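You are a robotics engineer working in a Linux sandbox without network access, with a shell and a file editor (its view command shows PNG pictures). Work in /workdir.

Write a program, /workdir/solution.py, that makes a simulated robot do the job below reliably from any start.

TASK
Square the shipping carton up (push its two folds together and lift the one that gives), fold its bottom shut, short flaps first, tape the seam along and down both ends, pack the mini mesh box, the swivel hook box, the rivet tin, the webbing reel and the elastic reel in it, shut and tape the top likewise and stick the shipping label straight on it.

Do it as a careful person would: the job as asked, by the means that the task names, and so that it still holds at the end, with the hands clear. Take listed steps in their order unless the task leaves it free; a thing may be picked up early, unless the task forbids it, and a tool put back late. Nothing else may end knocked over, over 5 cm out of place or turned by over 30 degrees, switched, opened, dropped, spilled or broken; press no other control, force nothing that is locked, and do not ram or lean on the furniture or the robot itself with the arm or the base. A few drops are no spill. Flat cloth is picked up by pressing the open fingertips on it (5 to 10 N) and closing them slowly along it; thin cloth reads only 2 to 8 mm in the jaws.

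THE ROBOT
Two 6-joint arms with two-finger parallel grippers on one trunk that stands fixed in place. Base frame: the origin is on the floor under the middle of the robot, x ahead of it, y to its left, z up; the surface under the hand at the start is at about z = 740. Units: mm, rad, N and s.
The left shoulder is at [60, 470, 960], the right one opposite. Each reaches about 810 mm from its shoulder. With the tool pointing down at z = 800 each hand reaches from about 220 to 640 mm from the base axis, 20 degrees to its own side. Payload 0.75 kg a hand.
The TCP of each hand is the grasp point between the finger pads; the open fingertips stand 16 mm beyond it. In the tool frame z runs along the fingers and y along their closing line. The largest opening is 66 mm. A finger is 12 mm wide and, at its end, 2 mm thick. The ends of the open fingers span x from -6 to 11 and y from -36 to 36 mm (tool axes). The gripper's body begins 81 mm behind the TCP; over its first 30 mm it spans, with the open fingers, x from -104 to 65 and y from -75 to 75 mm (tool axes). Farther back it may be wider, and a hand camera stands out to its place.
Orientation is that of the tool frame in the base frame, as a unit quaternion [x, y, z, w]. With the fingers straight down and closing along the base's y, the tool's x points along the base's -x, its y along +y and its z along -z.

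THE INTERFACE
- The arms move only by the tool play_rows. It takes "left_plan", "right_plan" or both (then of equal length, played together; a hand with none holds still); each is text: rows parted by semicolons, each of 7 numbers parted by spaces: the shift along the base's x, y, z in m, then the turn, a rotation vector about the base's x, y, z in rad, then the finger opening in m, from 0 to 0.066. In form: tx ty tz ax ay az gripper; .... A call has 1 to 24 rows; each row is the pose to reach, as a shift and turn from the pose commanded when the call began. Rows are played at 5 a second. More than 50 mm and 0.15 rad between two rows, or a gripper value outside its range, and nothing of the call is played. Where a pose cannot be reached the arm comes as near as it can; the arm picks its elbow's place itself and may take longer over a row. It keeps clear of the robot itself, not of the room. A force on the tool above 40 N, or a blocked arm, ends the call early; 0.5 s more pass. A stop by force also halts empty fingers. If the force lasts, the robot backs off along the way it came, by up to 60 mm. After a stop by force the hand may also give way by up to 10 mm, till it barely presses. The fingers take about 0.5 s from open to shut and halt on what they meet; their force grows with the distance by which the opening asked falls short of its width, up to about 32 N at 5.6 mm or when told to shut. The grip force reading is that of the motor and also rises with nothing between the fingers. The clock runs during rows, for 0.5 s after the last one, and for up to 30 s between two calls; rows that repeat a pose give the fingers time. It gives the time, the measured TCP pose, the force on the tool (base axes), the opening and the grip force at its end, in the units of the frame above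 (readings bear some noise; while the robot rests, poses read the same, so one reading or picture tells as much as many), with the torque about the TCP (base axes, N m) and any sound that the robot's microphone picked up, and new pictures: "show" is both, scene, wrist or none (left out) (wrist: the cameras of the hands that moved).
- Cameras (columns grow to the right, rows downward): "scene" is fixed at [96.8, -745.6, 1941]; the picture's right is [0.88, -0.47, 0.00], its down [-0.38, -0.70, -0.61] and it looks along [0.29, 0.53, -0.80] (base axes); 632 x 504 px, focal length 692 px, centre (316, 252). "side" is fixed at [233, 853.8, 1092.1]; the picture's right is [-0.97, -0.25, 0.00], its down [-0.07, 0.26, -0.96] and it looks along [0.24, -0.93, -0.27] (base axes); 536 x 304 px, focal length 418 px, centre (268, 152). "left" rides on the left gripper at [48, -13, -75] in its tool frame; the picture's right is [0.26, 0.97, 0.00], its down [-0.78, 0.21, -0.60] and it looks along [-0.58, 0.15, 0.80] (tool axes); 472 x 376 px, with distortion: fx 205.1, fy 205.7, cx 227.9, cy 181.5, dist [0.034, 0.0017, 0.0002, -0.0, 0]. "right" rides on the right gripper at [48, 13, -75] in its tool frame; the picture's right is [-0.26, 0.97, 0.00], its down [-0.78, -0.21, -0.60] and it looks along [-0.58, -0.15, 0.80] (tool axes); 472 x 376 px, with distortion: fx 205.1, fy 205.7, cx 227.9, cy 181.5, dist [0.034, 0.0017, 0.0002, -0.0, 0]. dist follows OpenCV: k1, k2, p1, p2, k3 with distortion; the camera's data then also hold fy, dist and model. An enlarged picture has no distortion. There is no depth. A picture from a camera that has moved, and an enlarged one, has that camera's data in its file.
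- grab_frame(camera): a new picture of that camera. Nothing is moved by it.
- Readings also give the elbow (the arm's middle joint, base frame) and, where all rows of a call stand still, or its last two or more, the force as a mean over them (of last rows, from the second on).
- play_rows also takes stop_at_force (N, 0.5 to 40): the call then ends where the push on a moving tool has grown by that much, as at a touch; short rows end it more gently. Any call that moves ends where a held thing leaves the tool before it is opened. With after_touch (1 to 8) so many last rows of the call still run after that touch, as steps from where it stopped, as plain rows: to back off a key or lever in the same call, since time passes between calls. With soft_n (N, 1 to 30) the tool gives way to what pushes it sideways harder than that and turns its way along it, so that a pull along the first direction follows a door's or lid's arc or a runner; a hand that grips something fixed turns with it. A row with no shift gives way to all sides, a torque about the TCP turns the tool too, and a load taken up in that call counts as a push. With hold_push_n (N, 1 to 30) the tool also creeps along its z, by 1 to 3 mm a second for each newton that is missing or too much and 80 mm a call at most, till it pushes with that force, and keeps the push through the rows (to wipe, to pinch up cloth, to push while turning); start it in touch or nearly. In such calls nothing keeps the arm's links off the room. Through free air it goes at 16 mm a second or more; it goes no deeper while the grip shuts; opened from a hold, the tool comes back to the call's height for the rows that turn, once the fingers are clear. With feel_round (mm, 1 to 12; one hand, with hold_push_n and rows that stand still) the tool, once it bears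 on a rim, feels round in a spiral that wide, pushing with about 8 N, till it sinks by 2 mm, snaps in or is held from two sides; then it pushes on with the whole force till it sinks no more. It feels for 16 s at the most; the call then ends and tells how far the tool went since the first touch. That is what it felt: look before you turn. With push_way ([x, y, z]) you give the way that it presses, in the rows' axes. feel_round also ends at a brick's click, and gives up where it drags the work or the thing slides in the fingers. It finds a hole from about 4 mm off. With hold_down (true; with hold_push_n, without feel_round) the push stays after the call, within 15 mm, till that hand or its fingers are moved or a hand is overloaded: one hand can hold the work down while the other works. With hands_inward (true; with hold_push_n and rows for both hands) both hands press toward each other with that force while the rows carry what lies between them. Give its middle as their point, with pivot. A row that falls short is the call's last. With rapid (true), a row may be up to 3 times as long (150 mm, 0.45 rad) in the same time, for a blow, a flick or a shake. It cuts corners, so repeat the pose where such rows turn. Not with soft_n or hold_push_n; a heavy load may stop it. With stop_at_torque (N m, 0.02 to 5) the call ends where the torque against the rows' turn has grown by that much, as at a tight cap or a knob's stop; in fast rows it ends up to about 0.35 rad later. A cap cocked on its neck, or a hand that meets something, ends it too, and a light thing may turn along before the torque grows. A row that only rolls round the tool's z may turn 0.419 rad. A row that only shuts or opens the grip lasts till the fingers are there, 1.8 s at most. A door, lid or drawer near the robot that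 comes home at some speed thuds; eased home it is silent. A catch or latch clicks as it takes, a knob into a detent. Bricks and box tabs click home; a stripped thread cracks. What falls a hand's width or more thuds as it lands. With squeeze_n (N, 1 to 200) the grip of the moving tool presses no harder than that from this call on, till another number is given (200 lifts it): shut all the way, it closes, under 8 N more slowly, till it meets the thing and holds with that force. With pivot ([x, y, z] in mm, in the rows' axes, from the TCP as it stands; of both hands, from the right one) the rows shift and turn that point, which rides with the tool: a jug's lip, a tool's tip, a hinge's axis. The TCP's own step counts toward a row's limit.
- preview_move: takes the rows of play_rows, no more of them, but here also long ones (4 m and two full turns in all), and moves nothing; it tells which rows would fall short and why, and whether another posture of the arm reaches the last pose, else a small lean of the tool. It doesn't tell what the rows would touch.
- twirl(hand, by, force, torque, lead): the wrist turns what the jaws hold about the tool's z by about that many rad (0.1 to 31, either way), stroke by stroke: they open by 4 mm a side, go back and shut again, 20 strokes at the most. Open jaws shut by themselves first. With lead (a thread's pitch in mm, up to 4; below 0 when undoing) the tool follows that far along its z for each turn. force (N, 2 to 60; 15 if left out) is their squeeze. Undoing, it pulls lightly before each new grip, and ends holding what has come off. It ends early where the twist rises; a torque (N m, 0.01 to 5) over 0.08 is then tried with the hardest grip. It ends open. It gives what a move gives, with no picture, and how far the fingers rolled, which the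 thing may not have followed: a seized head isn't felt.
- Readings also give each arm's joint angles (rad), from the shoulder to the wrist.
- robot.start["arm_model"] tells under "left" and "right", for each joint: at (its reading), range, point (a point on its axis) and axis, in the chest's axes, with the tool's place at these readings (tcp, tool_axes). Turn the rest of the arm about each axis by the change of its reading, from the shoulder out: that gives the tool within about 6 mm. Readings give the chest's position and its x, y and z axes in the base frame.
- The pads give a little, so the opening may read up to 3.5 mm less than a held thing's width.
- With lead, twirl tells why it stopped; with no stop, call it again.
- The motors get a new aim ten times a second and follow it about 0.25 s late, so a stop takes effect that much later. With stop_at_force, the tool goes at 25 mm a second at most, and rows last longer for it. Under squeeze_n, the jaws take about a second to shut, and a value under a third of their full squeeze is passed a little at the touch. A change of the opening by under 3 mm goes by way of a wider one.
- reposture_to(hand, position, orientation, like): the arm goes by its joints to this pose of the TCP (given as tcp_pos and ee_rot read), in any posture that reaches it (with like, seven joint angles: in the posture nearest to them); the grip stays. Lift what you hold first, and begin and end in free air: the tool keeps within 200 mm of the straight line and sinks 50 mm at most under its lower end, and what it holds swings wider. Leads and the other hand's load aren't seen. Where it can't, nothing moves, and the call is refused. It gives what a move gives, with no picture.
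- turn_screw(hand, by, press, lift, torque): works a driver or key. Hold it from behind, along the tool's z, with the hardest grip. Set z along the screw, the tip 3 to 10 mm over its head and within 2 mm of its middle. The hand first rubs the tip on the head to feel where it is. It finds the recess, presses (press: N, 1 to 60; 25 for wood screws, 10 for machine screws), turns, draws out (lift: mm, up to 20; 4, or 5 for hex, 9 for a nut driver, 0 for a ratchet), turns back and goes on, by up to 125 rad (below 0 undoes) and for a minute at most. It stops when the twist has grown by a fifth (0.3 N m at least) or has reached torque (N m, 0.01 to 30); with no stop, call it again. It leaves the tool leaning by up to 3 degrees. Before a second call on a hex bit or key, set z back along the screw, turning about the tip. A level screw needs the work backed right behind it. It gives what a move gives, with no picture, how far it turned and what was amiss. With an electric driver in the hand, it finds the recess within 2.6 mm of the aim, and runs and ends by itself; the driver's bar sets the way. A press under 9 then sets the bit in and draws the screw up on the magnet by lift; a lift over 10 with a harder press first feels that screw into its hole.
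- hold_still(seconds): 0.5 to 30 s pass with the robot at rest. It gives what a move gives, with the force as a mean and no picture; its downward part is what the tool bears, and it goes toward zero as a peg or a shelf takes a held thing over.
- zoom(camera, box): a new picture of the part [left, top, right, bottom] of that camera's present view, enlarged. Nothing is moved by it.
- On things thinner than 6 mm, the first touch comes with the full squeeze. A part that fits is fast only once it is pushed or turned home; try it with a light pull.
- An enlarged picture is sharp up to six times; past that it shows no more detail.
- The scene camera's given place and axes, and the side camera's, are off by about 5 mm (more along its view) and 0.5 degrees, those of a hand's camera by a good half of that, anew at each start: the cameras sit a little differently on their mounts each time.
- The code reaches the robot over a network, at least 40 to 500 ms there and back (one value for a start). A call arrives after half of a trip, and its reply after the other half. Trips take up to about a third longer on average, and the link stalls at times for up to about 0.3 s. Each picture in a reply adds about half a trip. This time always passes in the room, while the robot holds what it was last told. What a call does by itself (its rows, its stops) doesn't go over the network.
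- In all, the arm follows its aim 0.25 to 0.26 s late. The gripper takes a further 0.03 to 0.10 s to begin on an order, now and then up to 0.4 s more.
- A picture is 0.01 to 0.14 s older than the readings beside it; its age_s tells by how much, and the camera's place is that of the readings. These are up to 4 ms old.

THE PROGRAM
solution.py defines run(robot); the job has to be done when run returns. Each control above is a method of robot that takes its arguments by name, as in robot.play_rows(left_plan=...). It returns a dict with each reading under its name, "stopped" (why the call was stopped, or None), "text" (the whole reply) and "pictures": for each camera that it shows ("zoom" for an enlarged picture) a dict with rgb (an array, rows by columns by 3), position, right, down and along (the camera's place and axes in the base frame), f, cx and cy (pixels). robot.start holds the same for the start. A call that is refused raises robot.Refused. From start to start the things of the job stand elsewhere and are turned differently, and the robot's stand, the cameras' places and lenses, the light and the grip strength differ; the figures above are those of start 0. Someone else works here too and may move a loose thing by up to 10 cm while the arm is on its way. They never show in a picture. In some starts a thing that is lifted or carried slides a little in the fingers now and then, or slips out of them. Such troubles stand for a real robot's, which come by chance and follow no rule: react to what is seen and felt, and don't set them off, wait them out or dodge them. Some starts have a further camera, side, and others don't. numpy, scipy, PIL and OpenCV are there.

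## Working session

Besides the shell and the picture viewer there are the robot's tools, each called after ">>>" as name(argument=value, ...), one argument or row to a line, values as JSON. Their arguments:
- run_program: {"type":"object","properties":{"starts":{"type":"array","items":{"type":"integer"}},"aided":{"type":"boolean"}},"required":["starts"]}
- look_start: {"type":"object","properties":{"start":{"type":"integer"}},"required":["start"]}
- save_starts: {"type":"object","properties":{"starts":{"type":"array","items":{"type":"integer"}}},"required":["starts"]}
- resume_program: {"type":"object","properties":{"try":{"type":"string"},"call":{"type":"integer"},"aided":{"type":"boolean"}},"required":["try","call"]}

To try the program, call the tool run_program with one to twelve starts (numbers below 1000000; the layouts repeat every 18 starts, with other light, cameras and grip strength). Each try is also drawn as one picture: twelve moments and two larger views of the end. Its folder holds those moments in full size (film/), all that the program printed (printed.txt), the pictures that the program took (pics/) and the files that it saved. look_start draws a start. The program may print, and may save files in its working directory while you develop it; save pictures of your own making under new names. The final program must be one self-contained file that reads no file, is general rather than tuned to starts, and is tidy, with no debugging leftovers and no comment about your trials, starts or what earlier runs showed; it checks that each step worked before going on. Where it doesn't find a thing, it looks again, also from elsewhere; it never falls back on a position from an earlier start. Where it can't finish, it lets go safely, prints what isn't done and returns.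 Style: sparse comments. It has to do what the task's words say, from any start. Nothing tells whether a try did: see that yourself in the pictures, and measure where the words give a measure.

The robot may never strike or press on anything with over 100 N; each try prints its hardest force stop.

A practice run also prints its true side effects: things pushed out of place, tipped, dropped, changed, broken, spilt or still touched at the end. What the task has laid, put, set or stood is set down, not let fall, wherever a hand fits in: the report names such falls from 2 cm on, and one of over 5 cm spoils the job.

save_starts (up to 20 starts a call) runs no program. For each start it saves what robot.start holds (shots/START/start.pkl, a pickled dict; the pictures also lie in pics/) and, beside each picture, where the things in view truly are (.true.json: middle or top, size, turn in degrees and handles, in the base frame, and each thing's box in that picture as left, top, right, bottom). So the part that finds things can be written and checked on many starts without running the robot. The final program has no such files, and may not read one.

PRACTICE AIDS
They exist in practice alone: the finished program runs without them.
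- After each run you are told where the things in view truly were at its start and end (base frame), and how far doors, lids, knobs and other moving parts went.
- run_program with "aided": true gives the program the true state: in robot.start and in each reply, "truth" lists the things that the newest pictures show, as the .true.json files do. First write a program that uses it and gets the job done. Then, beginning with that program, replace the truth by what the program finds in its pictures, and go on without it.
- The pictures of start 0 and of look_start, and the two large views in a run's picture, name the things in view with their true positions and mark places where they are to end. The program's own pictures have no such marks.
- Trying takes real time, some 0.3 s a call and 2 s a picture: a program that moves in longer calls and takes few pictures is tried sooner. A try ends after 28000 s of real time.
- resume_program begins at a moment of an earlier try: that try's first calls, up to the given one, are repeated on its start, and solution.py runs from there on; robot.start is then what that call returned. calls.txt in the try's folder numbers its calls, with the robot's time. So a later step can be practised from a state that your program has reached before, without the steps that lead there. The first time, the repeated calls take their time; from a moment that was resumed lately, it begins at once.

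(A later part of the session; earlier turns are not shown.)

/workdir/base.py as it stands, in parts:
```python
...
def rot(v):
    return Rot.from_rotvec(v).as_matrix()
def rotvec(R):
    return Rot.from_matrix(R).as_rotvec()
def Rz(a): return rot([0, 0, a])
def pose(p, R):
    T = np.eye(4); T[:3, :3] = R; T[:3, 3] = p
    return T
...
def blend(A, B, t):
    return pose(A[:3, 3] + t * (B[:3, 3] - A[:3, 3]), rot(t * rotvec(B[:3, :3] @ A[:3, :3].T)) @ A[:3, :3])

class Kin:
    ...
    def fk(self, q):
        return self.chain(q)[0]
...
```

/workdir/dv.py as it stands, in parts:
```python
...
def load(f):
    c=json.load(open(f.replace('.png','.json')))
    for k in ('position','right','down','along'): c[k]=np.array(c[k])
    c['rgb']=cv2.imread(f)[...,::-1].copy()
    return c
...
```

```bash
cd /workdir; ls; cat base.py; cat dev.py; cat dv.py; cat pr.sh last.sh mont.py
```

```text
__pycache__
base.py
dev.py
dv.py
last.sh
mont.py
pics
pr.sh
resume.pkl
runs
shots
solution.py
start0
t1.py
v
import numpy as np, cv2
from scipy.spatial.transform import Rotation as Rot

def log(*a):
    print(*a,file=open('log.txt','a'))
def unit(v):
    v = np.asarray(v, float)
    return v / np.linalg.norm(v)
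def rot(v):
    return Rot.from_rotvec(v).as_matrix()
def rotvec(R):
    return Rot.from_matrix(R).as_rotvec()
def Rz(a): return rot([0, 0, a])
def pose(p, R):
    T = np.eye(4); T[:3, :3] = R; T[:3, 3] = p
    return T
def frame(z, y):
    z = unit(z); x = unit(np.cross(y, z))
    return np.column_stack([x, np.cross(z, x), z])
def blend(A, B, t):
    return pose(A[:3, 3] + t * (B[:3, 3] - A[:3, 3]), rot(t * rotvec(B[:3, :3] @ A[:3, :3].T)) @ A[:3, :3])

class Kin:
    def __init__(self, m, chest):
        idx = [0, 1, 3, 4, 5, 6]
        self.at = np.array(m['at'])[idx]
        self.lim = np.array(m['range'])[idx]
        self.pt = np.array(m['point'])[idx] + chest
        self.ax = np.array([unit(m['axis'][i]) for i in idx])
        u, _, vt = np.linalg.svd(np.array(m['tool_axes']).T)
        self.T0 = pose(np.array(m['tcp']) + chest, u @ vt)
    def chain(self, q):
        T = np.eye(4); pts = []; axs = []
        for i in range(6):
            pts.append(T[:3, :3] @ self.pt[i] + T[:3, 3]); axs.append(T[:3, :3] @ self.ax[i])
            R = rot(self.ax[i] * (q[i] - self.at[i]))
            T = T @ pose(self.pt[i] - R @ self.pt[i], R)
        return T @ self.T0, np.array(pts), np.array(axs)
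    def fk(self, q):
        return self.chain(q)[0]
    def jac(self, q):
        T, pts, axs = self.chain(q)
        return T, np.vstack([np.cross(axs, T[:3, 3] - pts).T, axs.T])
    def ik(self, T, q):
        q = np.array(q, float)
        w = np.array([1, 1, 1, 200, 200, 200.])
        for _ in range(60):
            C, J = self.jac(q)
            e = np.r_[T[:3, 3] - C[:3, 3], rotvec(T[:3, :3] @ C[:3, :3].T)] * w
            if np.linalg.norm(e) < 0.05: break
            J = J * w[:, None]
            d = np.linalg.solve(J.T @ J + 25 * np.eye(6), J.T @ e)
            q = np.clip(q + d * min(1, 0.4 / np.abs(d).max()), self.lim[:, 0], self.lim[:, 1])
        return q, np.linalg.norm(e)

class Bot:
    def __init__(self, robot):
        self.r = robot
        self.last = robot.start
        self.cmd = {h: self.tcp(h) for h in ('left', 'right')}
        self.grip = {h: min(66., self.last[h + '_grip_width']) for h in ('left', 'right')}
    def tcp(self, h):
        return pose(self.last[h + '_tcp_pos'], Rot.from_quat(self.last[h + '_ee_rot']).as_matrix())
    def q(self, h):
        return np.array(self.last[h + '_joint angles'])[[0, 1, 3, 4, 5, 6]]
    def play(self, rows, **kw):
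        n = max(len(v) for v in rows.values())
        for h in rows: rows[h] = rows[h] + [rows[h][-1]] * (n - len(rows[h]))
        show = kw.pop('show', None)
        for s in range(0, n, 24):
            args = {}
            for h, v in rows.items():
                C = self.cmd[h]
                args[h + '_plan'] = ';'.join(' '.join('%.5f' % x for x in np.r_[(T[:3, 3] - C[:3, 3]) / 1000, rotvec(T[:3, :3] @ C[:3, :3].T), g / 1000]) for T, g in v[s:s + 24])
            if show and s + 24 >= n: args['show'] = show
            self.last = self.r.play_rows(**args, **kw)
            for h, v in rows.items():
                self.cmd[h], self.grip[h] = v[s:s + 24][-1]
            if self.last['stopped']:
                log('STOP', self.last['text'].split('\n')[-1][:150])
                for h in rows: self.cmd[h] = self.tcp(h)
                return False
        return True
    def move(self, left=None, right=None, gl=None, gr=None, step=40., turn=0.13, hold=0, **kw):
        tg = {h: (T if isinstance(T, list) else [self.cmd[h] if T is None else T], self.grip[h] if g is None else g) for h, T, g in (('left', left, gl), ('right', right, gr)) if T is not None or g is not None}
        m = max(len(v[0]) for v in tg.values())
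        rows = {h: [] for h in tg}; prev = {h: self.cmd[h] for h in tg}
        for k in range(m):
            nxt = {h: v[0][min(k, len(v[0]) - 1)] for h, v in tg.items()}
            n = max(1, *(int(np.ceil(max(np.linalg.norm(nxt[h][:3, 3] - prev[h][:3, 3]) / step, np.linalg.norm(rotvec(nxt[h][:3, :3] @ prev[h][:3, :3].T)) / turn))) for h in tg))
            for h in tg: rows[h] += [(blend(prev[h], nxt[h], (i + 1) / n), tg[h][1]) for i in range(n)]
            prev = nxt
        for h in tg: rows[h] += [rows[h][-1]] * hold
        return self.play(rows, **kw)

def look_pose(h, eye, target, up):
    """Tool pose that puts the hand camera at eye, looking at target."""
    s = 1 if h == 'left' else -1
    along = unit([-0.58, 0.155 * s, 0.80]); right = unit([0.26 * s, 0.97, 0]); right = unit(right - along * (right @ along))
    C = np.column_stack([right, np.cross(along, right), along])
    a = unit(np.subtract(target, eye)); r = unit(np.cross(a, up))
    R = np.column_stack([r, np.cross(a, r), a]) @ C.T
    return pose(np.array(eye) - R @ np.array([48, -13 * s, -75.]), R)

def _settle(self, left=None, right=None, tol=1.5, n=3, gain=0.9, cap=22, **kw):
    tg = {h: T for h, T in (('left', left), ('right', right)) if T is not None}
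    for _ in range(n):
        nxt = {}
        for h, T in tg.items():
            M, C = self.tcp(h), self.cmd[h]
            dp, dr = T[:3, 3] - M[:3, 3], rotvec(T[:3, :3] @ M[:3, :3].T)
            if np.linalg.norm(dp) > tol or np.linalg.norm(dr) > 0.02:
                off = C[:3, 3] + gain * dp - T[:3, 3]
                off *= min(1, cap / max(np.linalg.norm(off), 1e-6))
                nxt[h] = pose(T[:3, 3] + off, rot(gain * dr) @ C[:3, :3])
        if not nxt: break
        if not self.move(**nxt, step=10): break
Bot.settle = _settle
def up(T, z): return pose(T[:3, 3] + [0, 0, z], T[:3, :3])
from base import *
np.set_printoptions(precision=1,suppress=True,linewidth=200)
class Dev(Bot):
    def __init__(s,robot):
        super().__init__(robot); s.watch=['carton']; s.T={}; s.up(robot.start)
    def up(s,r):
        s.now={t['name'].replace('shipping carton ','').replace('shipping ',''):t for t in r.get('truth') or []}
        s.T.update(s.now)
    def snap(s,tag='',cams=('scene',),full=False):
        seen={}
        for c in cams:
            s.up(s.r.grab_frame(camera=c)); seen.update(s.now)
        o=f'[{tag}] t={s.last["clock"]} '
        for n,t in sorted(seen.items()):
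            if 'now' in t: o+=''.join(w[0] for w in n.split()).upper()+f'={t["now"]:.0f} '
            elif n in s.watch: o+=f'{n}{np.array(t.get("centre",t.get("top"))).astype(int)}y{t.get("yaw")}t{t.get("tilt")} '
        log(o)
        if full:
            for t in seen.values(): log(t)
    def st(s,hs=('left','right')):
        o=''
        for h in hs:
            T=s.tcp(h);C=s.cmd[h]
            o+=f'{h[0]} p{T[:3,3]} e{T[:3,3]-C[:3,3]} r{np.degrees(rotvec(T[:3,:3]@C[:3,:3].T))} F{np.array(s.last[h+"_wrist_force"])} g{s.last[h+"_grip_width"]} | '
        log('   ',o)
def tip(p,R,d=16): return pose(np.array(p)-R[:,2]*d,R)
Z=np.array([0,0,1.])
import pickle,os,hashlib
def key(r): return '/workdir/state/'+hashlib.md5(str((r['left_joint angles'],r['right_joint angles'],r['left_tcp_pos'],r['right_tcp_pos'],r['clock'])).encode()).hexdigest()
_i=Dev.__init__
def _init(s,robot):
    s.S={}
    _i(s,robot)
    s.model=robot.start.get('arm_model')
    if robot.start['clock']>1:
        s.cmd,s.grip,T,s.S,s.model=pickle.load(open('/workdir/resume.pkl','rb')); s.T={**T,**s.T}; log('resumed')
Dev.__init__=_init
def _mark(s,tag):
    s.last=s.r.hold_still(seconds=0.5)
    pickle.dump((s.cmd,s.grip,s.T,s.S,s.model),open(f'mark_{tag}.pkl','wb')); log('MARK',tag,'t',s.last['clock'],'call',s.r._n-1)
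Dev.mark=_mark
from scipy.optimize import least_squares
def gun_truth(g,R0):
    d=unit(np.array(g['centre'])-g['handles'][0]);e=unit([93,17,0])
    f=lambda r:np.r_[(rot(r)@R0)@e-d,np.arccos((rot(r)@R0)[2,2])-np.radians(g['tilt']),0.05*r]
    R=rot(least_squares(f,np.zeros(3)).x)@R0
    return pose(np.array(g['centre'])+R@[141.5,-50.5,0],R)
def zoom(b,h,p,r):
    c=b.r.grab_frame(camera=h) if h in('left','right') else None
    c=c['pictures'][h] if c else b.S.setdefault(h,None) or b.r.grab_frame(camera=h)['pictures'][h]
    if h not in('left','right'): b.S[h]=c
    d=np.array(p)-c['position'];u=c['cx']+c['f']*(d@c['right'])/(d@c['along']);v=c['cy']+c['f']*(d@c['down'])/(d@c['along'])
    k=c['f']*r/(d@c['along']);H,W=c['rgb'].shape[:2]
    try: r=b.r.zoom(camera=h,box=[int(x) for x in np.clip([u-k*1.25,v-k,u+k*1.25,v+k],0,[W,H,W,H])]);b.up(r);return r['pictures']['zoom']
    except b.r.Refused as e: log('zoom refused',e)
def kin(b,h):
    m=b.model or pickle.load(open('/workdir/shots/0/start.pkl','rb'))['arm_model']
    return Kin(m[h],np.array([0,0,960.]))
def check(K,q,Ts):
    prev=K.fk(q);worst=0;mp=9;dq=0
    for T in Ts:
        for t in np.linspace(0,1,9)[1:]:
            q2,e=K.ik(blend(prev,T,t),q);worst=max(worst,e);mp=min(mp,abs(q2[4]));dq=max(dq,np.abs(q2-q).max());q=q2
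        prev=T
    return q,round(worst,1),round(mp,2),round(dq,2)
import json,cv2,numpy as np,glob,pickle
def load(f):
    c=json.load(open(f.replace('.png','.json')))
    for k in ('position','right','down','along'): c[k]=np.array(c[k])
    c['rgb']=cv2.imread(f)[...,::-1].copy()
    return c
def proj(c,P):
    d=np.asarray(P,float)-c['position'];z=d@c['along'];x=d@c['right']/z;y=d@c['down']/z
    if c.get('dist') is not None:
        k=c['dist'];r=x*x+y*y;s=1+k[0]*r+k[1]*r*r
        x,y=x*s+2*k[2]*x*y+k[3]*(r+2*x*x),y*s+k[2]*(r+2*y*y)+2*k[3]*x*y
    return np.stack([c['cx']+c['f']*x,c['cy']+c.get('fy',c['f'])*y],-1)
def ortho(c,x0,x1,y0,y1,z,s=1.,grid=50):
    X,Y=np.meshgrid(np.arange(x0,x1,1/s),np.arange(y1,y0,-1/s))
    uv=proj(c,np.stack([X,Y,X*0+z],-1)).astype(np.float32)
    im=cv2.remap(c['rgb'][...,::-1],uv[...,0]-.5,uv[...,1]-.5,cv2.INTER_CUBIC).copy()
    if grid:
        for x in range(int(np.ceil(x0/grid))*grid,int(x1),grid):
            u=int((x-x0)*s);cv2.line(im,(u,0),(u,9999),(0,200,0),1);cv2.putText(im,str(x),(u+2,12),0,.4,(0,255,255))
        for y in range(int(np.ceil(y0/grid))*grid,int(y1),grid):
            v=int((y1-y)*s);cv2.line(im,(0,v),(9999,v),(0,200,0),1);cv2.putText(im,str(y),(2,v-2),0,.4,(0,255,255))
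    return im
#!/bin/bash
cd /workdir; d=$(ls -d runs/* | tail -1); echo $d; cat $d/log.txt | cut -c1-${W:-260} | tail -${N:-60}
#!/bin/bash
# usage: last.sh glob n cols scale
cd /workdir; d=${D:-$(ls -d runs/* | tail -1)}; python3 mont.py v/a.png ${3:-3} ${4:-1} $(ls $d/pics/*.png | grep -v 000_ | grep -E "${1:-.}" | tail -${2:-9})
import sys,cv2,numpy as np
def mont(files,out,cols=3,scale=1.0,label=True):
    ims=[]
    for f in files:
        im=cv2.imread(f) if isinstance(f,str) else f
        if im is None: continue
        if scale!=1: im=cv2.resize(im,None,fx=scale,fy=scale,interpolation=cv2.INTER_CUBIC if scale>1 else cv2.INTER_AREA)
        if label and isinstance(f,str):
            t='/'.join(f.split('/')[-3:]).replace('pics/','').replace('.png','')
            cv2.putText(im,t,(3,13),0,0.45,(0,0,0),3);cv2.putText(im,t,(3,13),0,0.45,(0,255,255),1)
        ims.append(im)
    H=max(i.shape[0] for i in ims);W=max(i.shape[1] for i in ims)
    cols=min(cols,len(ims));rows=(len(ims)+cols-1)//cols
    o=np.zeros((H*rows,W*cols,3),np.uint8)
    for k,i in enumerate(ims): o[k//cols*H:k//cols*H+i.shape[0],k%cols*W:k%cols*W+i.shape[1]]=i
    cv2.imwrite(out,o)
if __name__=='__main__':
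    mont(sys.argv[4:],sys.argv[1],int(sys.argv[2]),float(sys.argv[3]))
```

View /workdir/start0/pics/000_scene.png

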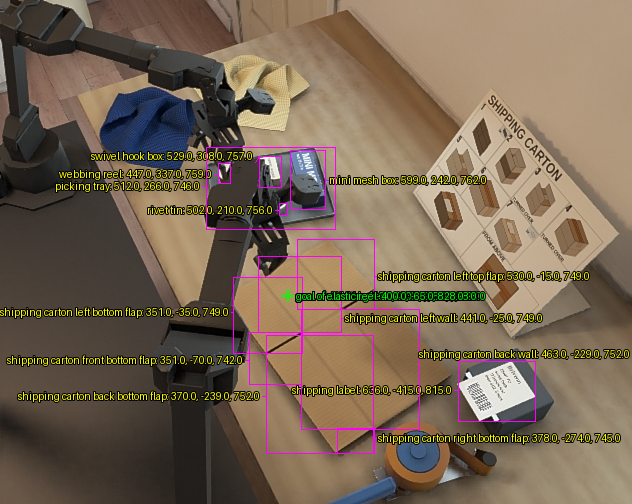

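```bash
cd /workdir; cat solution.py; ls runs v; ls runs/015*; cat runs/015*/printed.txt | tail -30; python3 -c "
import json
d=json.load(open('shots/9/pics/000_scene.true.json')) if 0 else None
import glob
f=glob.glob('shots/9/**/*.true.json',recursive=True);print(f)
for t in json.load(open([x for x in f if 'scene' in x][0])) : print(t)
" | cut -c1-330
```

```text
import sys
sys.path.insert(0,'/workdir')
from dev import *
def run(robot):
    b=Dev(robot);b.watch=['blue tape gun','carton']
    H=b.S['H']
    def gun():
        b.snap('',['scene']);G=gun_truth(b.T['blue tape gun'],(b.tcp('right')@np.linalg.inv(H))[:3,:3]);Hn=np.linalg.inv(G)@b.tcp('right')
        log('   roller',G[:3,3],'gx',G[:3,0].round(2).tolist(),'gz',G[:3,2].round(2).tolist(),'H',Hn[:3,3],Hn[:3,2].round(2).tolist(),'other',[n for n in b.now if 'tape' in n and 'gun' not in n]);b.st(['right'])
        return Hn
    H=gun()
    W=lambda x,z,lean=0:pose([x,-90,z],rot([0,-np.radians(lean),0])@np.column_stack([[0,0,-1],[1,0,0],[0,-1,0]]))
    b.move(right=W(540,810)@H,step=20,turn=.06)
    L=lambda z:tip([450,110,z],frame([0.3,-0.5,-1],[1,0.5,0]))
    b.move(left=L(900),gl=50);b.move(left=L(770));b.move(left=L(735),step=8);b.st(['left'])
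    H=gun();b.settle(right=W(540,790)@H,cap=40);H=gun()
    C=b.cmd['right'];sh=lambda x,z:pose(C[:3,3]+[x,0,z],C[:3,:3])
    b.move(right=sh(0,-36),step=5);gun();zoom(b,'scene',[520,-90,770],90);log(b.last['text'][-200:])
    b.mark('down')
    for x in(-30,-70,-120):
        b.move(right=sh(x,-36),step=5);gun();zoom(b,'scene',[500,-90,770],90)
    b.mark('drawn')
    b.move(right=sh(-140,20),step=5);gun();zoom(b,'scene',[480,-90,780],90);robot.grab_frame(camera='left')
    b.mark('lifted')
runs:
002_start9
003_start0
004_start12
005_start12
006_start12
007_start2
008_start2
009_start2
010_start12
011_start12
012_start2
013_start9
014_start9
015_start9

v:
a.png
b.png
calls.txt
film
film.png
log.txt
mark_down.pkl
mark_drawn.pkl
mark_lifted.pkl
pics
printed.txt
solution.py
['shots/9/pics/000_side.true.json', 'shots/9/pics/000_scene.true.json', 'shots/9/pics/000_right.true.json', 'shots/9/pics/000_left.true.json']
time_s
things
```

```bash
cd /workdir; python3 -c "
import json
for t in json.load(open('shots/9/pics/000_scene.true.json'))['things'] : print(t)
" | cut -c1-400; ls pics; ls runs/015*/pics; cat runs/015*/log.txt | cut -c1-220
```

```text
{'name': 'shipping carton', 'centre': [473.0, 58.0, 742.0], 'size': [240.0, 101.0, 4.0], 'yaw': -86.0, 'tilt': 0, 'foot_top_z': [740.0, 743.0], 'box': [248, 268, 341, 320]}
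{'name': 'mini mesh box', 'centre': [523.0, 319.0, 762.0], 'size': [150.0, 52.0, 36.0], 'yaw': -92.0, 'tilt': 0, 'foot_top_z': [744.0, 780.0], 'box': [309, 324, 387, 411]}
{'name': 'shipping carton inside', 'top': [428.0, 55.0, 828.0], 'size': [228.0, 158.0], 'yaw': -86.0}
{'name': 'swivel hook box', 'centre': [440.0, 368.0, 757.0], 'size': [75.0, 48.0, 26.0], 'yaw': -92.0, 'tilt': 0, 'foot_top_z': [744.0, 770.0], 'box': [375, 335, 426, 386]}
{'name': 'rivet tin', 'centre': [436.0, 266.0, 756.0], 'size': [52.0, 52.0, 24.0], 'yaw': -92.0, 'tilt': 0, 'foot_top_z': [744.0, 768.0], 'box': [349, 308, 377, 336]}
{'name': 'webbing reel', 'centre': [354.0, 376.0, 759.0], 'size': [56.0, 56.0, 30.0], 'yaw': -92.0, 'tilt': 0, 'foot_top_z': [744.0, 774.0], 'box': [421, 320, 455, 355]}
{'name': 'elastic reel', 'centre': [349.0, 276.0, 765.0], 'size': [52.0, 52.0, 42.0], 'yaw': -92.0, 'tilt': 0, 'foot_top_z': [744.0, 786.0], 'box': [386, 283, 416, 318]}
{'name': 'shipping label', 'centre': [671.0, -377.0, 815.0], 'size': [76.0, 114.0, 0.0], 'yaw': -62.0, 'tilt': 0, 'foot_top_z': [814.0, 816.0], 'box': [72, 163, 132, 198]}
{'name': 'shipping carton back bottom flap', 'centre': [391.0, -118.0, 752.0], 'handles': [[359.0, -159.0, 752.0]], 'moves': 'turns', 'axis': [0.07, -1.0, 0.0], 'pivot': [434.0, -115.0, 752.0], 'now': 0.0, 'shut_open': [90.0, 0.0], 'box': [225, 179, 315, 243]}
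{'name': 'shipping carton front bottom flap', 'centre': [379.0, 52.0, 742.0], 'handles': [[342.0, 88.0, 742.0]], 'moves': 'turns', 'axis': [-0.07, 1.0, 0.0], 'pivot': [422.0, 55.0, 742.0], 'now': 0.0, 'shut_open': [90.0, 0.0], 'box': [286, 227, 369, 291]}
{'name': 'shipping carton back wall', 'centre': [484.0, -111.0, 752.0], 'moves': 'turns', 'axis': [-1.0, -0.07, 0.0], 'pivot': [493.0, -231.0, 750.0], 'now': 178.0, 'shut_open': [90.0, 0.0], 'box': [188, 193, 287, 268]}
{'name': 'shipping carton left bottom flap', 'centre': [380.0, 87.0, 749.0], 'handles': [[348.0, 57.0, 750.0]], 'moves': 'turns', 'axis': [0.07, -1.0, 0.03], 'pivot': [424.0, 90.0, 749.0], 'now': 0.0, 'shut_open': [90.0, 0.0], 'box': [287, 228, 368, 290]}
{'name': 'picking tray', 'centre': [433.0, 323.0, 746.0], 'size': [220.0, 270.0, 12.0], 'yaw': -92.0, 'tilt': 0, 'foot_top_z': [740.0, 752.0], 'box': [292, 276, 479, 432]}
{'name': 'shipping carton left wall', 'centre': [470.0, 93.0, 749.0], 'moves': 'turns', 'axis': [-1.0, -0.07, 0.0], 'pivot': [476.0, 8.0, 750.0], 'now': 2.0, 'shut_open': [90.0, 0.0], 'box': [251, 245, 340, 317]}
{'name': 'shipping carton back top flap', 'centre': [578.0, -105.0, 752.0], 'handles': [[613.0, -102.0, 752.0]], 'moves': 'turns', 'axis': [-0.07, 1.0, 0.0], 'pivot': [535.0, -108.0, 752.0], 'now': 0.0, 'shut_open': [90.0, 0.0], 'box': [156, 212, 248, 288]}
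{'name': 'blue tape gun', 'centre': [434.0, -308.0, 769.0], 'size': [307.0, 125.0, 58.0], 'yaw': 16.0, 'tilt': 0, 'foot_top_z': [740.0, 798.0], 'handles': [[349.0, -350.0, 769.0]], 'box': [145, 136, 249, 205]}
031_scene.json
031_scene.png
037_scene.json
037_scene.png
039_scene.json
039_scene.png
041_scene.json
041_scene.png
042_scene.json
042_scene.png
043_zoom.json
043_zoom.png
046_scene.json
046_scene.png
047_zoom.json
047_zoom.png
049_scene.json
049_scene.png
050_zoom.json
050_zoom.png
052_scene.json
052_scene.png
053_zoom.json
053_zoom.png
057_scene.json
057_scene.png
058_zoom.json
058_zoom.png
059_left.json
059_left.png
resumed
[] t=36.1 BBF=0 BTF=0 BW=178 blue tape gun[488 -23 984]y160.0t93 carton[473  58 742]y-86.0t0 FBF=0 FTF=0 LW=2 
   roller [411.5 -14.8 854.9] gx [-0.19, 0.06, -0.98] gz [-0.01, -1.0, -0.06] H [-199.9   30.3   -5.5] [0.66, 0.03, -0.75] other []
    r p[ 479.3  -20.9 1045.4] e[25.8  1.1 -6.6] r[-1.8  7.5  0.5] F[-9.1 -6.5 -6.2] g21.7 | 
    l p[448.8 114.6 767.3] e[ 2.9 -2.3 18.5] r[-1.6 -0.9  0.2] F[-8.5  9.8 25.6] g50.2 | 
[] t=44.9 BW=178 blue tape gun[575 -71 953]y175.0t90 carton[476  54 742]y-86.0t0 FBF=0 FTF=0 LBF=0 LTF=0 LW=2 
   roller [504.  -70.3 820.6] gx [-0.15, 0.0, -0.99] gz [-0.01, -1.0, -0.0] H [-199.3   31.8   -5.5] [0.66, 0.03, -0.75] other []
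    r p[ 565.2  -65.4 1012.9] e[-5.1 19.1  3. ] r[-0.1  8.8 -0.7] F[-5.3 -2.2 -4.8] g21.7 | 
STOP stopped in row 3 (right hand): the force on the tool passed its limit at 40 N (the readings are from after the stop); the commanded pose is now the me
[] t=46.8 BTF=0 blue tape gun[571 -81 888]y-180.0t89 carton[477  53 742]y-86.0t0 FBF=0 FTF=0 LBF=0 LTF=0 LW=2 
   roller [484.1 -78.2 765.5] gx [-0.27, -0.0, -0.96] gz [-0.06, -1.0, 0.02] H [-199.8   30.4   -5.6] [0.67, 0.07, -0.74] other []
    r p[567.8 -74.2 949.5] e[0. 0. 0.] r[0. 0. 0.] F[-12.2  -6.   -3.8] g23.0 | 
[] t=49.8 BTF=0 BW=178 blue tape gun[560 -81 872]y180.0t85 carton[477  53 742]y-86.0t0 FBF=0 FTF=0 LBF=0 LTF=0 LW=2 
   roller [454.9 -69.2 765.2] gx [-0.43, 0.01, -0.9] gz [-0.2, -0.98, 0.09] H [-198.1   31.2   -6.2] [0.62, 0.05, -0.78] other []
    r p[568.4 -71.2 930.7] e[ 0.6  3.  17.2] r[ 1.5  3.  -3.7] F[6.6 2.9 9.2] g24.9 | 
oints allow a turn about the tool's z of: [1.047, -4.887]
chest position: [-0.1, 0.0, 960.1]
chest axes: [[1.0, 0.0, 0.0001], [0.0, 1.0, 0.0], [-0.0001, 0.0, 1.0]]
stops so far: 2, the hardest at 41 N
MARK down t 52.5 call 13
[] t=54.5 BTF=0 BW=178 blue tape gun[524 -89 862]y-174.0t78 carton[477  53 742]y-86.0t0 FBF=0 FTF=0 LBF=0 LTF=0 LW=2 
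   roller [407.3 -83.5 767.5] gx [-0.53, -0.06, -0.84] gz [-0.21, -0.96, 0.21] H [-197.7   31.4   -6.5] [0.55, 0.05, -0.83] other []
    r p[539.6 -73.6 917.6] e[1.8 0.6 4.1] r[ 0.7  3.9 -3.7] F[12.2  4.4  6.1] g27.2 | 
[] t=57.9 BTF=0 BW=178 blue tape gun[484 -88 862]y-173.0t78 carton[477  53 742]y-86.0t0 FBF=0 FTF=0 LBF=0 LTF=0 LW=2 
   roller [367.3 -82.6 767.5] gx [-0.53, -0.06, -0.84] gz [-0.21, -0.96, 0.21] H [-198.2   30.8   -6.2] [0.55, 0.05, -0.83] other []
    r p[499.3 -72.7 918.3] e[1.5 1.5 4.8] r[ 0.7  3.6 -3.4] F[8.8 3.8 4.9] g27.2 | 
[] t=61.7 BBF=0 BW=178 blue tape gun[439 -88 861]y-171.0t79 carton[477  53 742]y-86.0t0 FBF=0 FTF=0 LBF=0 LTF=0 LW=2 
   roller [327.8 -87.8 760. ] gx [-0.48, -0.09, -0.87] gz [-0.17, -0.97, 0.19] H [-198.9   29.9   -6.5] [0.56, 0.06, -0.83] other []
    r p[449.9 -71.8 919.1] e[2.1 2.4 5.6] r[ 0.6  1.4 -1.5] F[8.  5.1 1.7] g26.7 | 
MARK drawn t 64.0 call 23
[] t=67.2 BBF=0 blue tape gun[436 -78 893]y170.0t91 carton[478  54 742]y-86.0t0 FBF=0 FTF=0 LBF=0 LTF=0 LW=2 
   roller [357.2 -65.8 765.6] gx [-0.21, 0.05, -0.98] gz [-0.12, -0.99, -0.02] H [-202.8   28.7   -5.6] [0.72, -0.02, -0.69] other []
    r p[428.4 -72.9 957.7] e[  0.6   1.3 -11.8] r[-0.8  0.1  0.6] F[ 7.7  4.4 -7.2] g22.1 | 
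MARK lifted t 69.9 call 28
```

```bash
cd /workdir; ls runs/01[0-4]*/pics/*zoom*.png | head -40
```

```text
runs/011_start12/pics/017_zoom.png
runs/011_start12/pics/038_zoom.png
```

```bash
cd /workdir; ls runs/01[0-2]*/pics/*.png | tr '\n' ' '; python3 mont.py v/a.png 2 1 runs/011_start12/pics/017_zoom.png runs/011_start12/pics/038_zoom.png runs/015_start9/pics/047_zoom.png runs/015_start9/pics/058_zoom.png
```

```text
runs/010_start12/pics/000_left.png runs/010_start12/pics/000_right.png runs/010_start12/pics/000_scene.png runs/010_start12/pics/000_side.png runs/010_start12/pics/002_right.png runs/010_start12/pics/005_right.png runs/010_start12/pics/009_scene.png runs/010_start12/pics/010_right.png runs/010_start12/pics/011_side.png runs/010_start12/pics/014_right.png runs/010_start12/pics/019_scene.png runs/010_start12/pics/020_right.png runs/010_start12/pics/021_side.png runs/011_start12/pics/000_left.png runs/011_start12/pics/000_right.png runs/011_start12/pics/000_scene.png runs/011_start12/pics/000_side.png runs/011_start12/pics/007_right.png runs/011_start12/pics/009_right.png runs/011_start12/pics/012_right.png runs/011_start12/pics/014_right.png runs/011_start12/pics/016_right.png runs/011_start12/pics/017_zoom.png runs/011_start12/pics/022_right.png runs/011_start12/pics/028_right.png runs/011_start12/pics/030_right.png runs/011_start12/pics/032_right.png runs/011_start12/pics/035_right.png runs/011_start12/pics/037_right.png runs/011_start12/pics/038_zoom.png runs/011_start12/pics/043_right.png runs/012_start2/pics/000_left.png runs/012_start2/pics/000_right.png runs/012_start2/pics/000_scene.png runs/012_start2/pics/000_side.png 
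```

View /workdir/v/a.png

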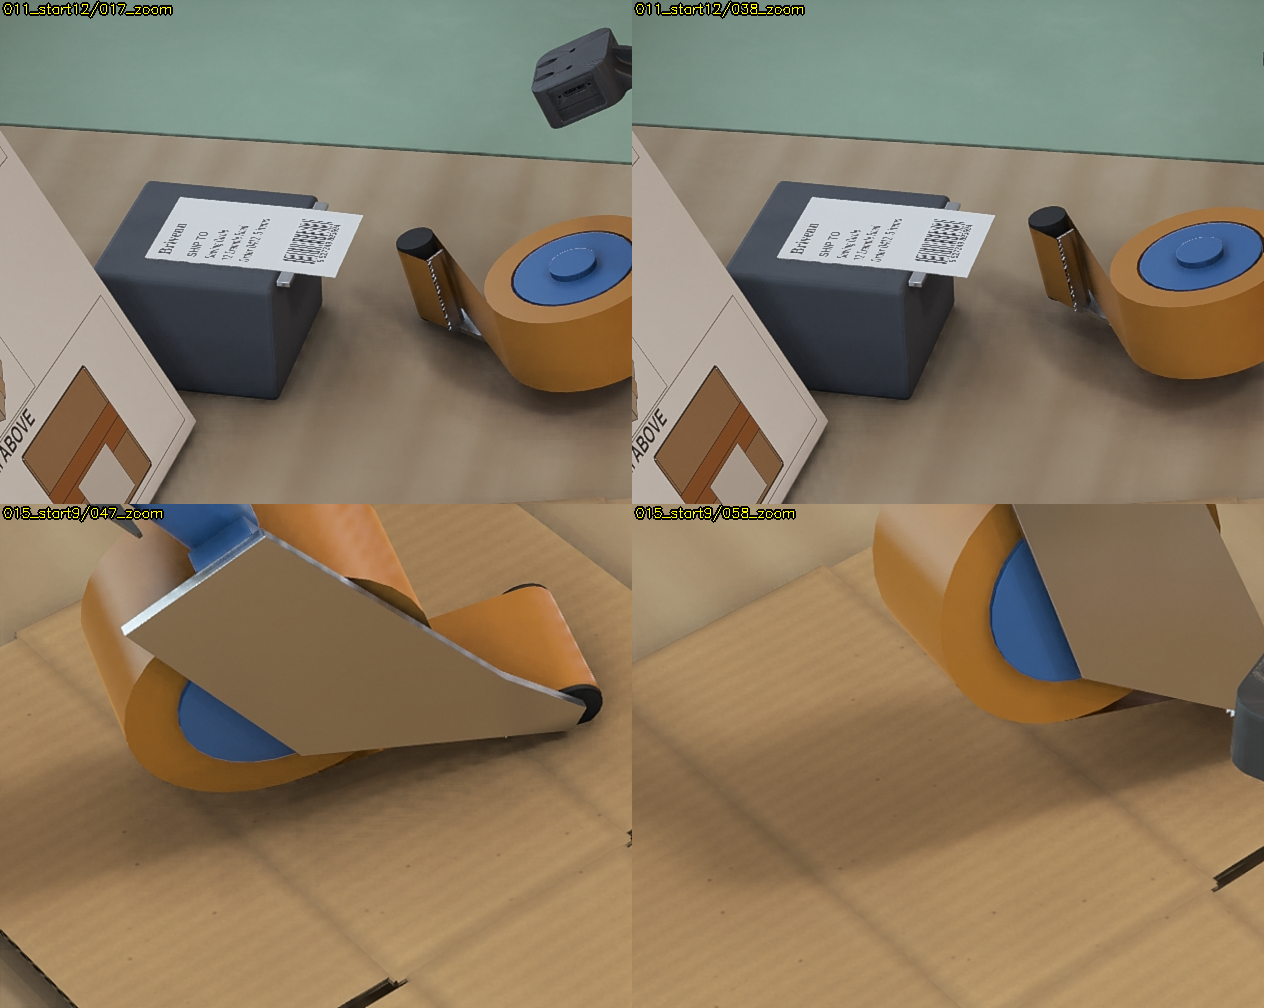

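```bash
cd /workdir; cat > ik.py <<'E'
from base import *
SIDE = {'left': 1, 'right': -1}
LIMITS = np.array([[-3.05, 3.05], [-1.815, 1.22], [0.035, 3.107], [-3.05, 3.05], [-1.83, 2.2], [-3.05, 3.05]])
UPPER, FORE, HAND, CRANK = 305.9, 300., 200., 0.1974
def Ry(a): return rot([0, a, 0])
def shoulder(h): return np.array([60, 470 * SIDE[h], 960.])
def links(h, q):
    s = -SIDE[h]
    A = Rz(s * q[0])
    e = shoulder(h) + A @ Ry(q[1] + CRANK)[:, 2] * UPPER
    B = A @ Ry(q[1] + q[2])
    w = e + B[:, 2] * FORE
    R = B @ Rz(s * q[3]) @ Ry(q[4]) @ Rz(s * q[5])
    return e, w, pose(w + R[:, 2] * HAND, R)
def ik(h, T, near=None):
    s = -SIDE[h]
    d = T[:3, 3] - T[:3, 2] * HAND - shoulder(h)
    r, n = np.hypot(d[0], d[1]), np.linalg.norm(d)
    if n > UPPER + FORE - 1 or n < 60: return None
    az, el = np.arctan2(d[1], d[0]), np.arctan2(r, d[2])
    a = el - np.arccos((UPPER ** 2 + n * n - FORE ** 2) / (2 * UPPER * n))
    f = el + np.arccos((FORE ** 2 + n * n - UPPER ** 2) / (2 * FORE * n))
    M = (Rz(az) @ Ry(f)).T @ T[:3, :3]
    out = []
    for k in (1, -1):
        q = np.array([s * az, a - CRANK, f - a + CRANK, s * np.arctan2(k * M[1, 2], k * M[0, 2]), k * np.arccos(np.clip(M[2, 2], -1, 1)), s * np.arctan2(k * M[2, 1], -k * M[2, 0])])
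        out.append(q)
    ref = np.array([0, 0, 0, 0, 1, 0.]) if near is None else near
    return min(out, key=lambda q: np.abs(q - ref)[3:].sum())
def margin(q):
    return -9 if q is None else min((q - LIMITS[:, 0]).min(), (LIMITS[:, 1] - q).min())
def trace(h, q, Ts, n=8):
    """Follows a path; gives the last posture, the least margin to a limit, the least wrist bend, the largest joint step and the longest reach."""
    prev = links(h, q)[2]; m = 9; bend = 9; jump = 0; far = 0
    for T in Ts:
        for t in np.arange(1, n + 1) / n:
            P = blend(prev, T, t); q2 = ik(h, P, q)
            far = max(far, np.linalg.norm(P[:3, 3] - P[:3, 2] * HAND - shoulder(h)))
            if q2 is None: return q, -9, 0, 9, round(far)
            m = min(m, margin(q2)); bend = min(bend, abs(q2[4])); jump = max(jump, np.abs(q2 - q).max()); q = q2
        prev = T
    return q, round(m, 2), round(bend, 2), round(jump, 2), round(far)
E
python3 -c "
from ik import *
import pickle
np.set_printoptions(precision=3,suppress=True)
for s in (0,5):
  d=pickle.load(open(f'shots/{s}/start.pkl','rb'));print(d['chest position'],list(d.keys()))
  for h in SIDE:
    K=Kin(d['arm_model'][h],np.array(d['chest position']))
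    for q in (K.at,np.array([.3,.2,1.2,.7,.9,-1.1]),np.array([.9,-.3,1.9,-1.7,-.9,2.1])):
        A=K.fk(q);B=links(h,q)[2];print(h,A[:3,3]-B[:3,3],rotvec(A[:3,:3]@B[:3,:3].T),ik(h,B,q)-q)
"; python3 -c "
import pickle
for s in range(18):
  d=pickle.load(open(f'/workdir/shots/{s}/start.pkl','rb'));print(s,d['chest position'],d['chest axes'][0],d['arm_model']['right']['point'][1],list(d['pictures']))
"; python3 -c "
import pickle
print(pickle.load(open('/workdir/shots/3/start.pkl','rb'))['text'][:1500])"
```

```text
[-0.1, 0.0, 960.0] ['stopped', 'text', 'clock', 'left_tcp_pos', 'left_ee_rot', 'left_wrist_force', 'left_moment', 'left_grip_width', 'left_grasp_force', 'left_joint angles', 'left_elbow', 'right_tcp_pos', 'right_ee_rot', 'right_wrist_force', 'right_moment', 'right_grip_width', 'right_grasp_force', 'right_joint angles', 'right_elbow', 'chest position', 'chest axes', 'pictures', 'arm_model']
left [-0.291  0.35   0.398] [ 0.    -0.001  0.001] [ 0.  0. -0.  0.  0. -0.]
left [-0.625  0.246  0.343] [-0.001  0.     0.   ] [ 0.  0. -0. -0.  0.  0.]
left [-0.315  0.495  0.051] [-0.001  0.001  0.001] [ 0.  0.  0.  0.  0. -0.]
right [-0.221 -0.279  0.457] [ 0.    -0.001 -0.001] [ 0. -0.  0. -0. -0.  0.]
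right [-0.644 -0.25   0.37 ] [ 0.001  0.    -0.   ] [ 0.  0. -0. -0.  0.  0.]
right [-0.469 -0.543 -0.016] [ 0.001  0.001 -0.   ] [ 0.  0.  0.  0.  0. -0.]
[0.0, -0.1, 959.9] ['stopped', 'text', 'clock', 'left_tcp_pos', 'left_ee_rot', 'left_wrist_force', 'left_moment', 'left_grip_width', 'left_grasp_force', 'left_joint angles', 'left_elbow', 'right_tcp_pos', 'right_ee_rot', 'right_wrist_force', 'right_moment', 'right_grip_width', 'right_grasp_force', 'right_joint angles', 'right_elbow', 'chest position', 'chest axes', 'pictures', 'arm_model']
left [-0.282  0.105  0.248] [-0.    -0.001  0.001] [-0. -0.  0.  0.  0.  0.]
left [-0.595  0.068  0.187] [-0.001  0.     0.   ] [ 0.  0. -0. -0.  0.  0.]
left [-0.342  0.318 -0.025] [-0.001  0.001  0.   ] [ 0.  0.  0.  0.  0. -0.]
right [-0.156 -0.399  0.298] [-0.    -0.001 -0.001] [ 0.  0. -0.  0.  0. -0.]
right [-0.515 -0.353  0.126] [ 0.001  0.    -0.   ] [ 0.  0. -0. -0.  0.  0.]
right [-0.206 -0.615 -0.121] [ 0.     0.001 -0.001] [ 0.  0.  0.  0.  0. -0.]
0 [-0.1, 0.0, 960.0] [1.0, 0.0004, 0.0] [60.0, -470.0, 0.0] ['scene', 'right', 'left', 'side']
1 [-0.0, 0.0, 960.1] [1.0, 0.0004, 0.0] [60.0, -470.0, 0.0] ['scene', 'right', 'left', 'side']
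2 [0.1, 0.1, 959.8] [1.0, 0.0, 0.0] [60.0, -470.0, 0.0] ['scene', 'right', 'left', 'side']
3 [0.1, 0.1, 960.0] [1.0, 0.0, 0.0] [60.0, -470.0, 0.0] ['scene', 'right', 'left', 'side']
4 [0.0, 0.0, 960.1] [1.0, 0.0004, 0.0] [60.0, -470.0, 0.0] ['scene', 'right', 'left', 'side']
5 [0.0, -0.1, 959.9] [1.0, 0.0004, 0.0] [60.0, -470.0, 0.0] ['scene', 'right', 'left', 'side']
6 [0.1, -0.0, 960.0] [1.0, 0.0, 0.0] [60.0, -470.0, 0.0] ['scene', 'right', 'left', 'side']
7 [-0.2, 0.1, 959.9] [1.0, 0.0004, 0.0] [60.0, -470.0, 0.0] ['scene', 'right', 'left', 'side']
8 [-0.0, 0.1, 959.9] [1.0, 0.0, 0.0] [60.0, -470.0, 0.0] ['scene', 'right', 'left', 'side']
9 [0.0, 0.0, 960.1] [1.0, 0.0, 0.0] [60.0, -470.0, 0.0] ['scene', 'right', 'left', 'side']
10 [0.0, 0.0, 960.0] [1.0, 0.0, 0.0] [60.0, -470.0, 0.0] ['scene', 'right', 'left', 'side']
11 [-0.1, 0.1, 960.1] [1.0, 0.0, 0.0] [60.0, -470.0, 0.0] ['scene', 'right', 'left', 'side']
12 [-0.2, 0.0, 959.9] [1.0, 0.0, 0.0] [60.0, -470.0, 0.0] ['scene', 'right', 'left', 'side']
13 [-0.2, 0.0, 960.1] [1.0, 0.0, 0.0] [60.0, -470.0, 0.0] ['scene', 'right', 'left', 'side']
14 [-0.1, -0.0, 959.9] [1.0, 0.0, 0.0] [60.0, -470.0, 0.0] ['scene', 'right', 'left', 'side']
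15 [-0.1, 0.2, 959.9] [1.0, 0.0, 0.0] [60.0, -470.0, 0.0] ['scene', 'right', 'left', 'side']
16 [-0.1, -0.2, 960.0] [1.0, 0.0, 0.0] [60.0, -470.0, 0.0] ['scene', 'right', 'left', 'side']
17 [0.2, -0.1, 960.1] [1.0, 0.0004, 0.0] [60.0, -470.0, 0.0] ['scene', 'right', 'left', 'side']
clock: 0.0
left_tcp_pos: [339.6, 242.9, 1033.3]
left_ee_rot: [0.002, 1.0, 0.005, -0.006]
left_wrist_force: [0.2, 0.4, -0.5]
left_moment: [-0.01, -0.04, 0.03]
left_grip_width: 65.8
left_grasp_force: 0.1
left_joint angles: [0.682, 0.017, 0.0, 1.641, 0.0, 1.501, 0.679]
left_elbow: [110.5, 428.5, 1257.2]
right_tcp_pos: [343.6, -81.4, 1034.5]
right_ee_rot: [-0.002, 1.0, -0.007, -0.004]
right_wrist_force: [-0.1, -0.3, 0.6]
right_moment: [0.0, 0.01, 0.0]
right_grip_width: 66.0
right_grasp_force: 0.0
right_joint angles: [0.941, 0.457, 0.0, 1.009, 0.0, 1.691, 0.937]
right_elbow: [169.2, -320.8, 1204.5]
chest position: [0.1, 0.1, 960.0]
chest axes: [[1.0, 0.0, 0.0], [0.0, 1.0, 0.0], [0.0, 0.0, 1.0]]
```

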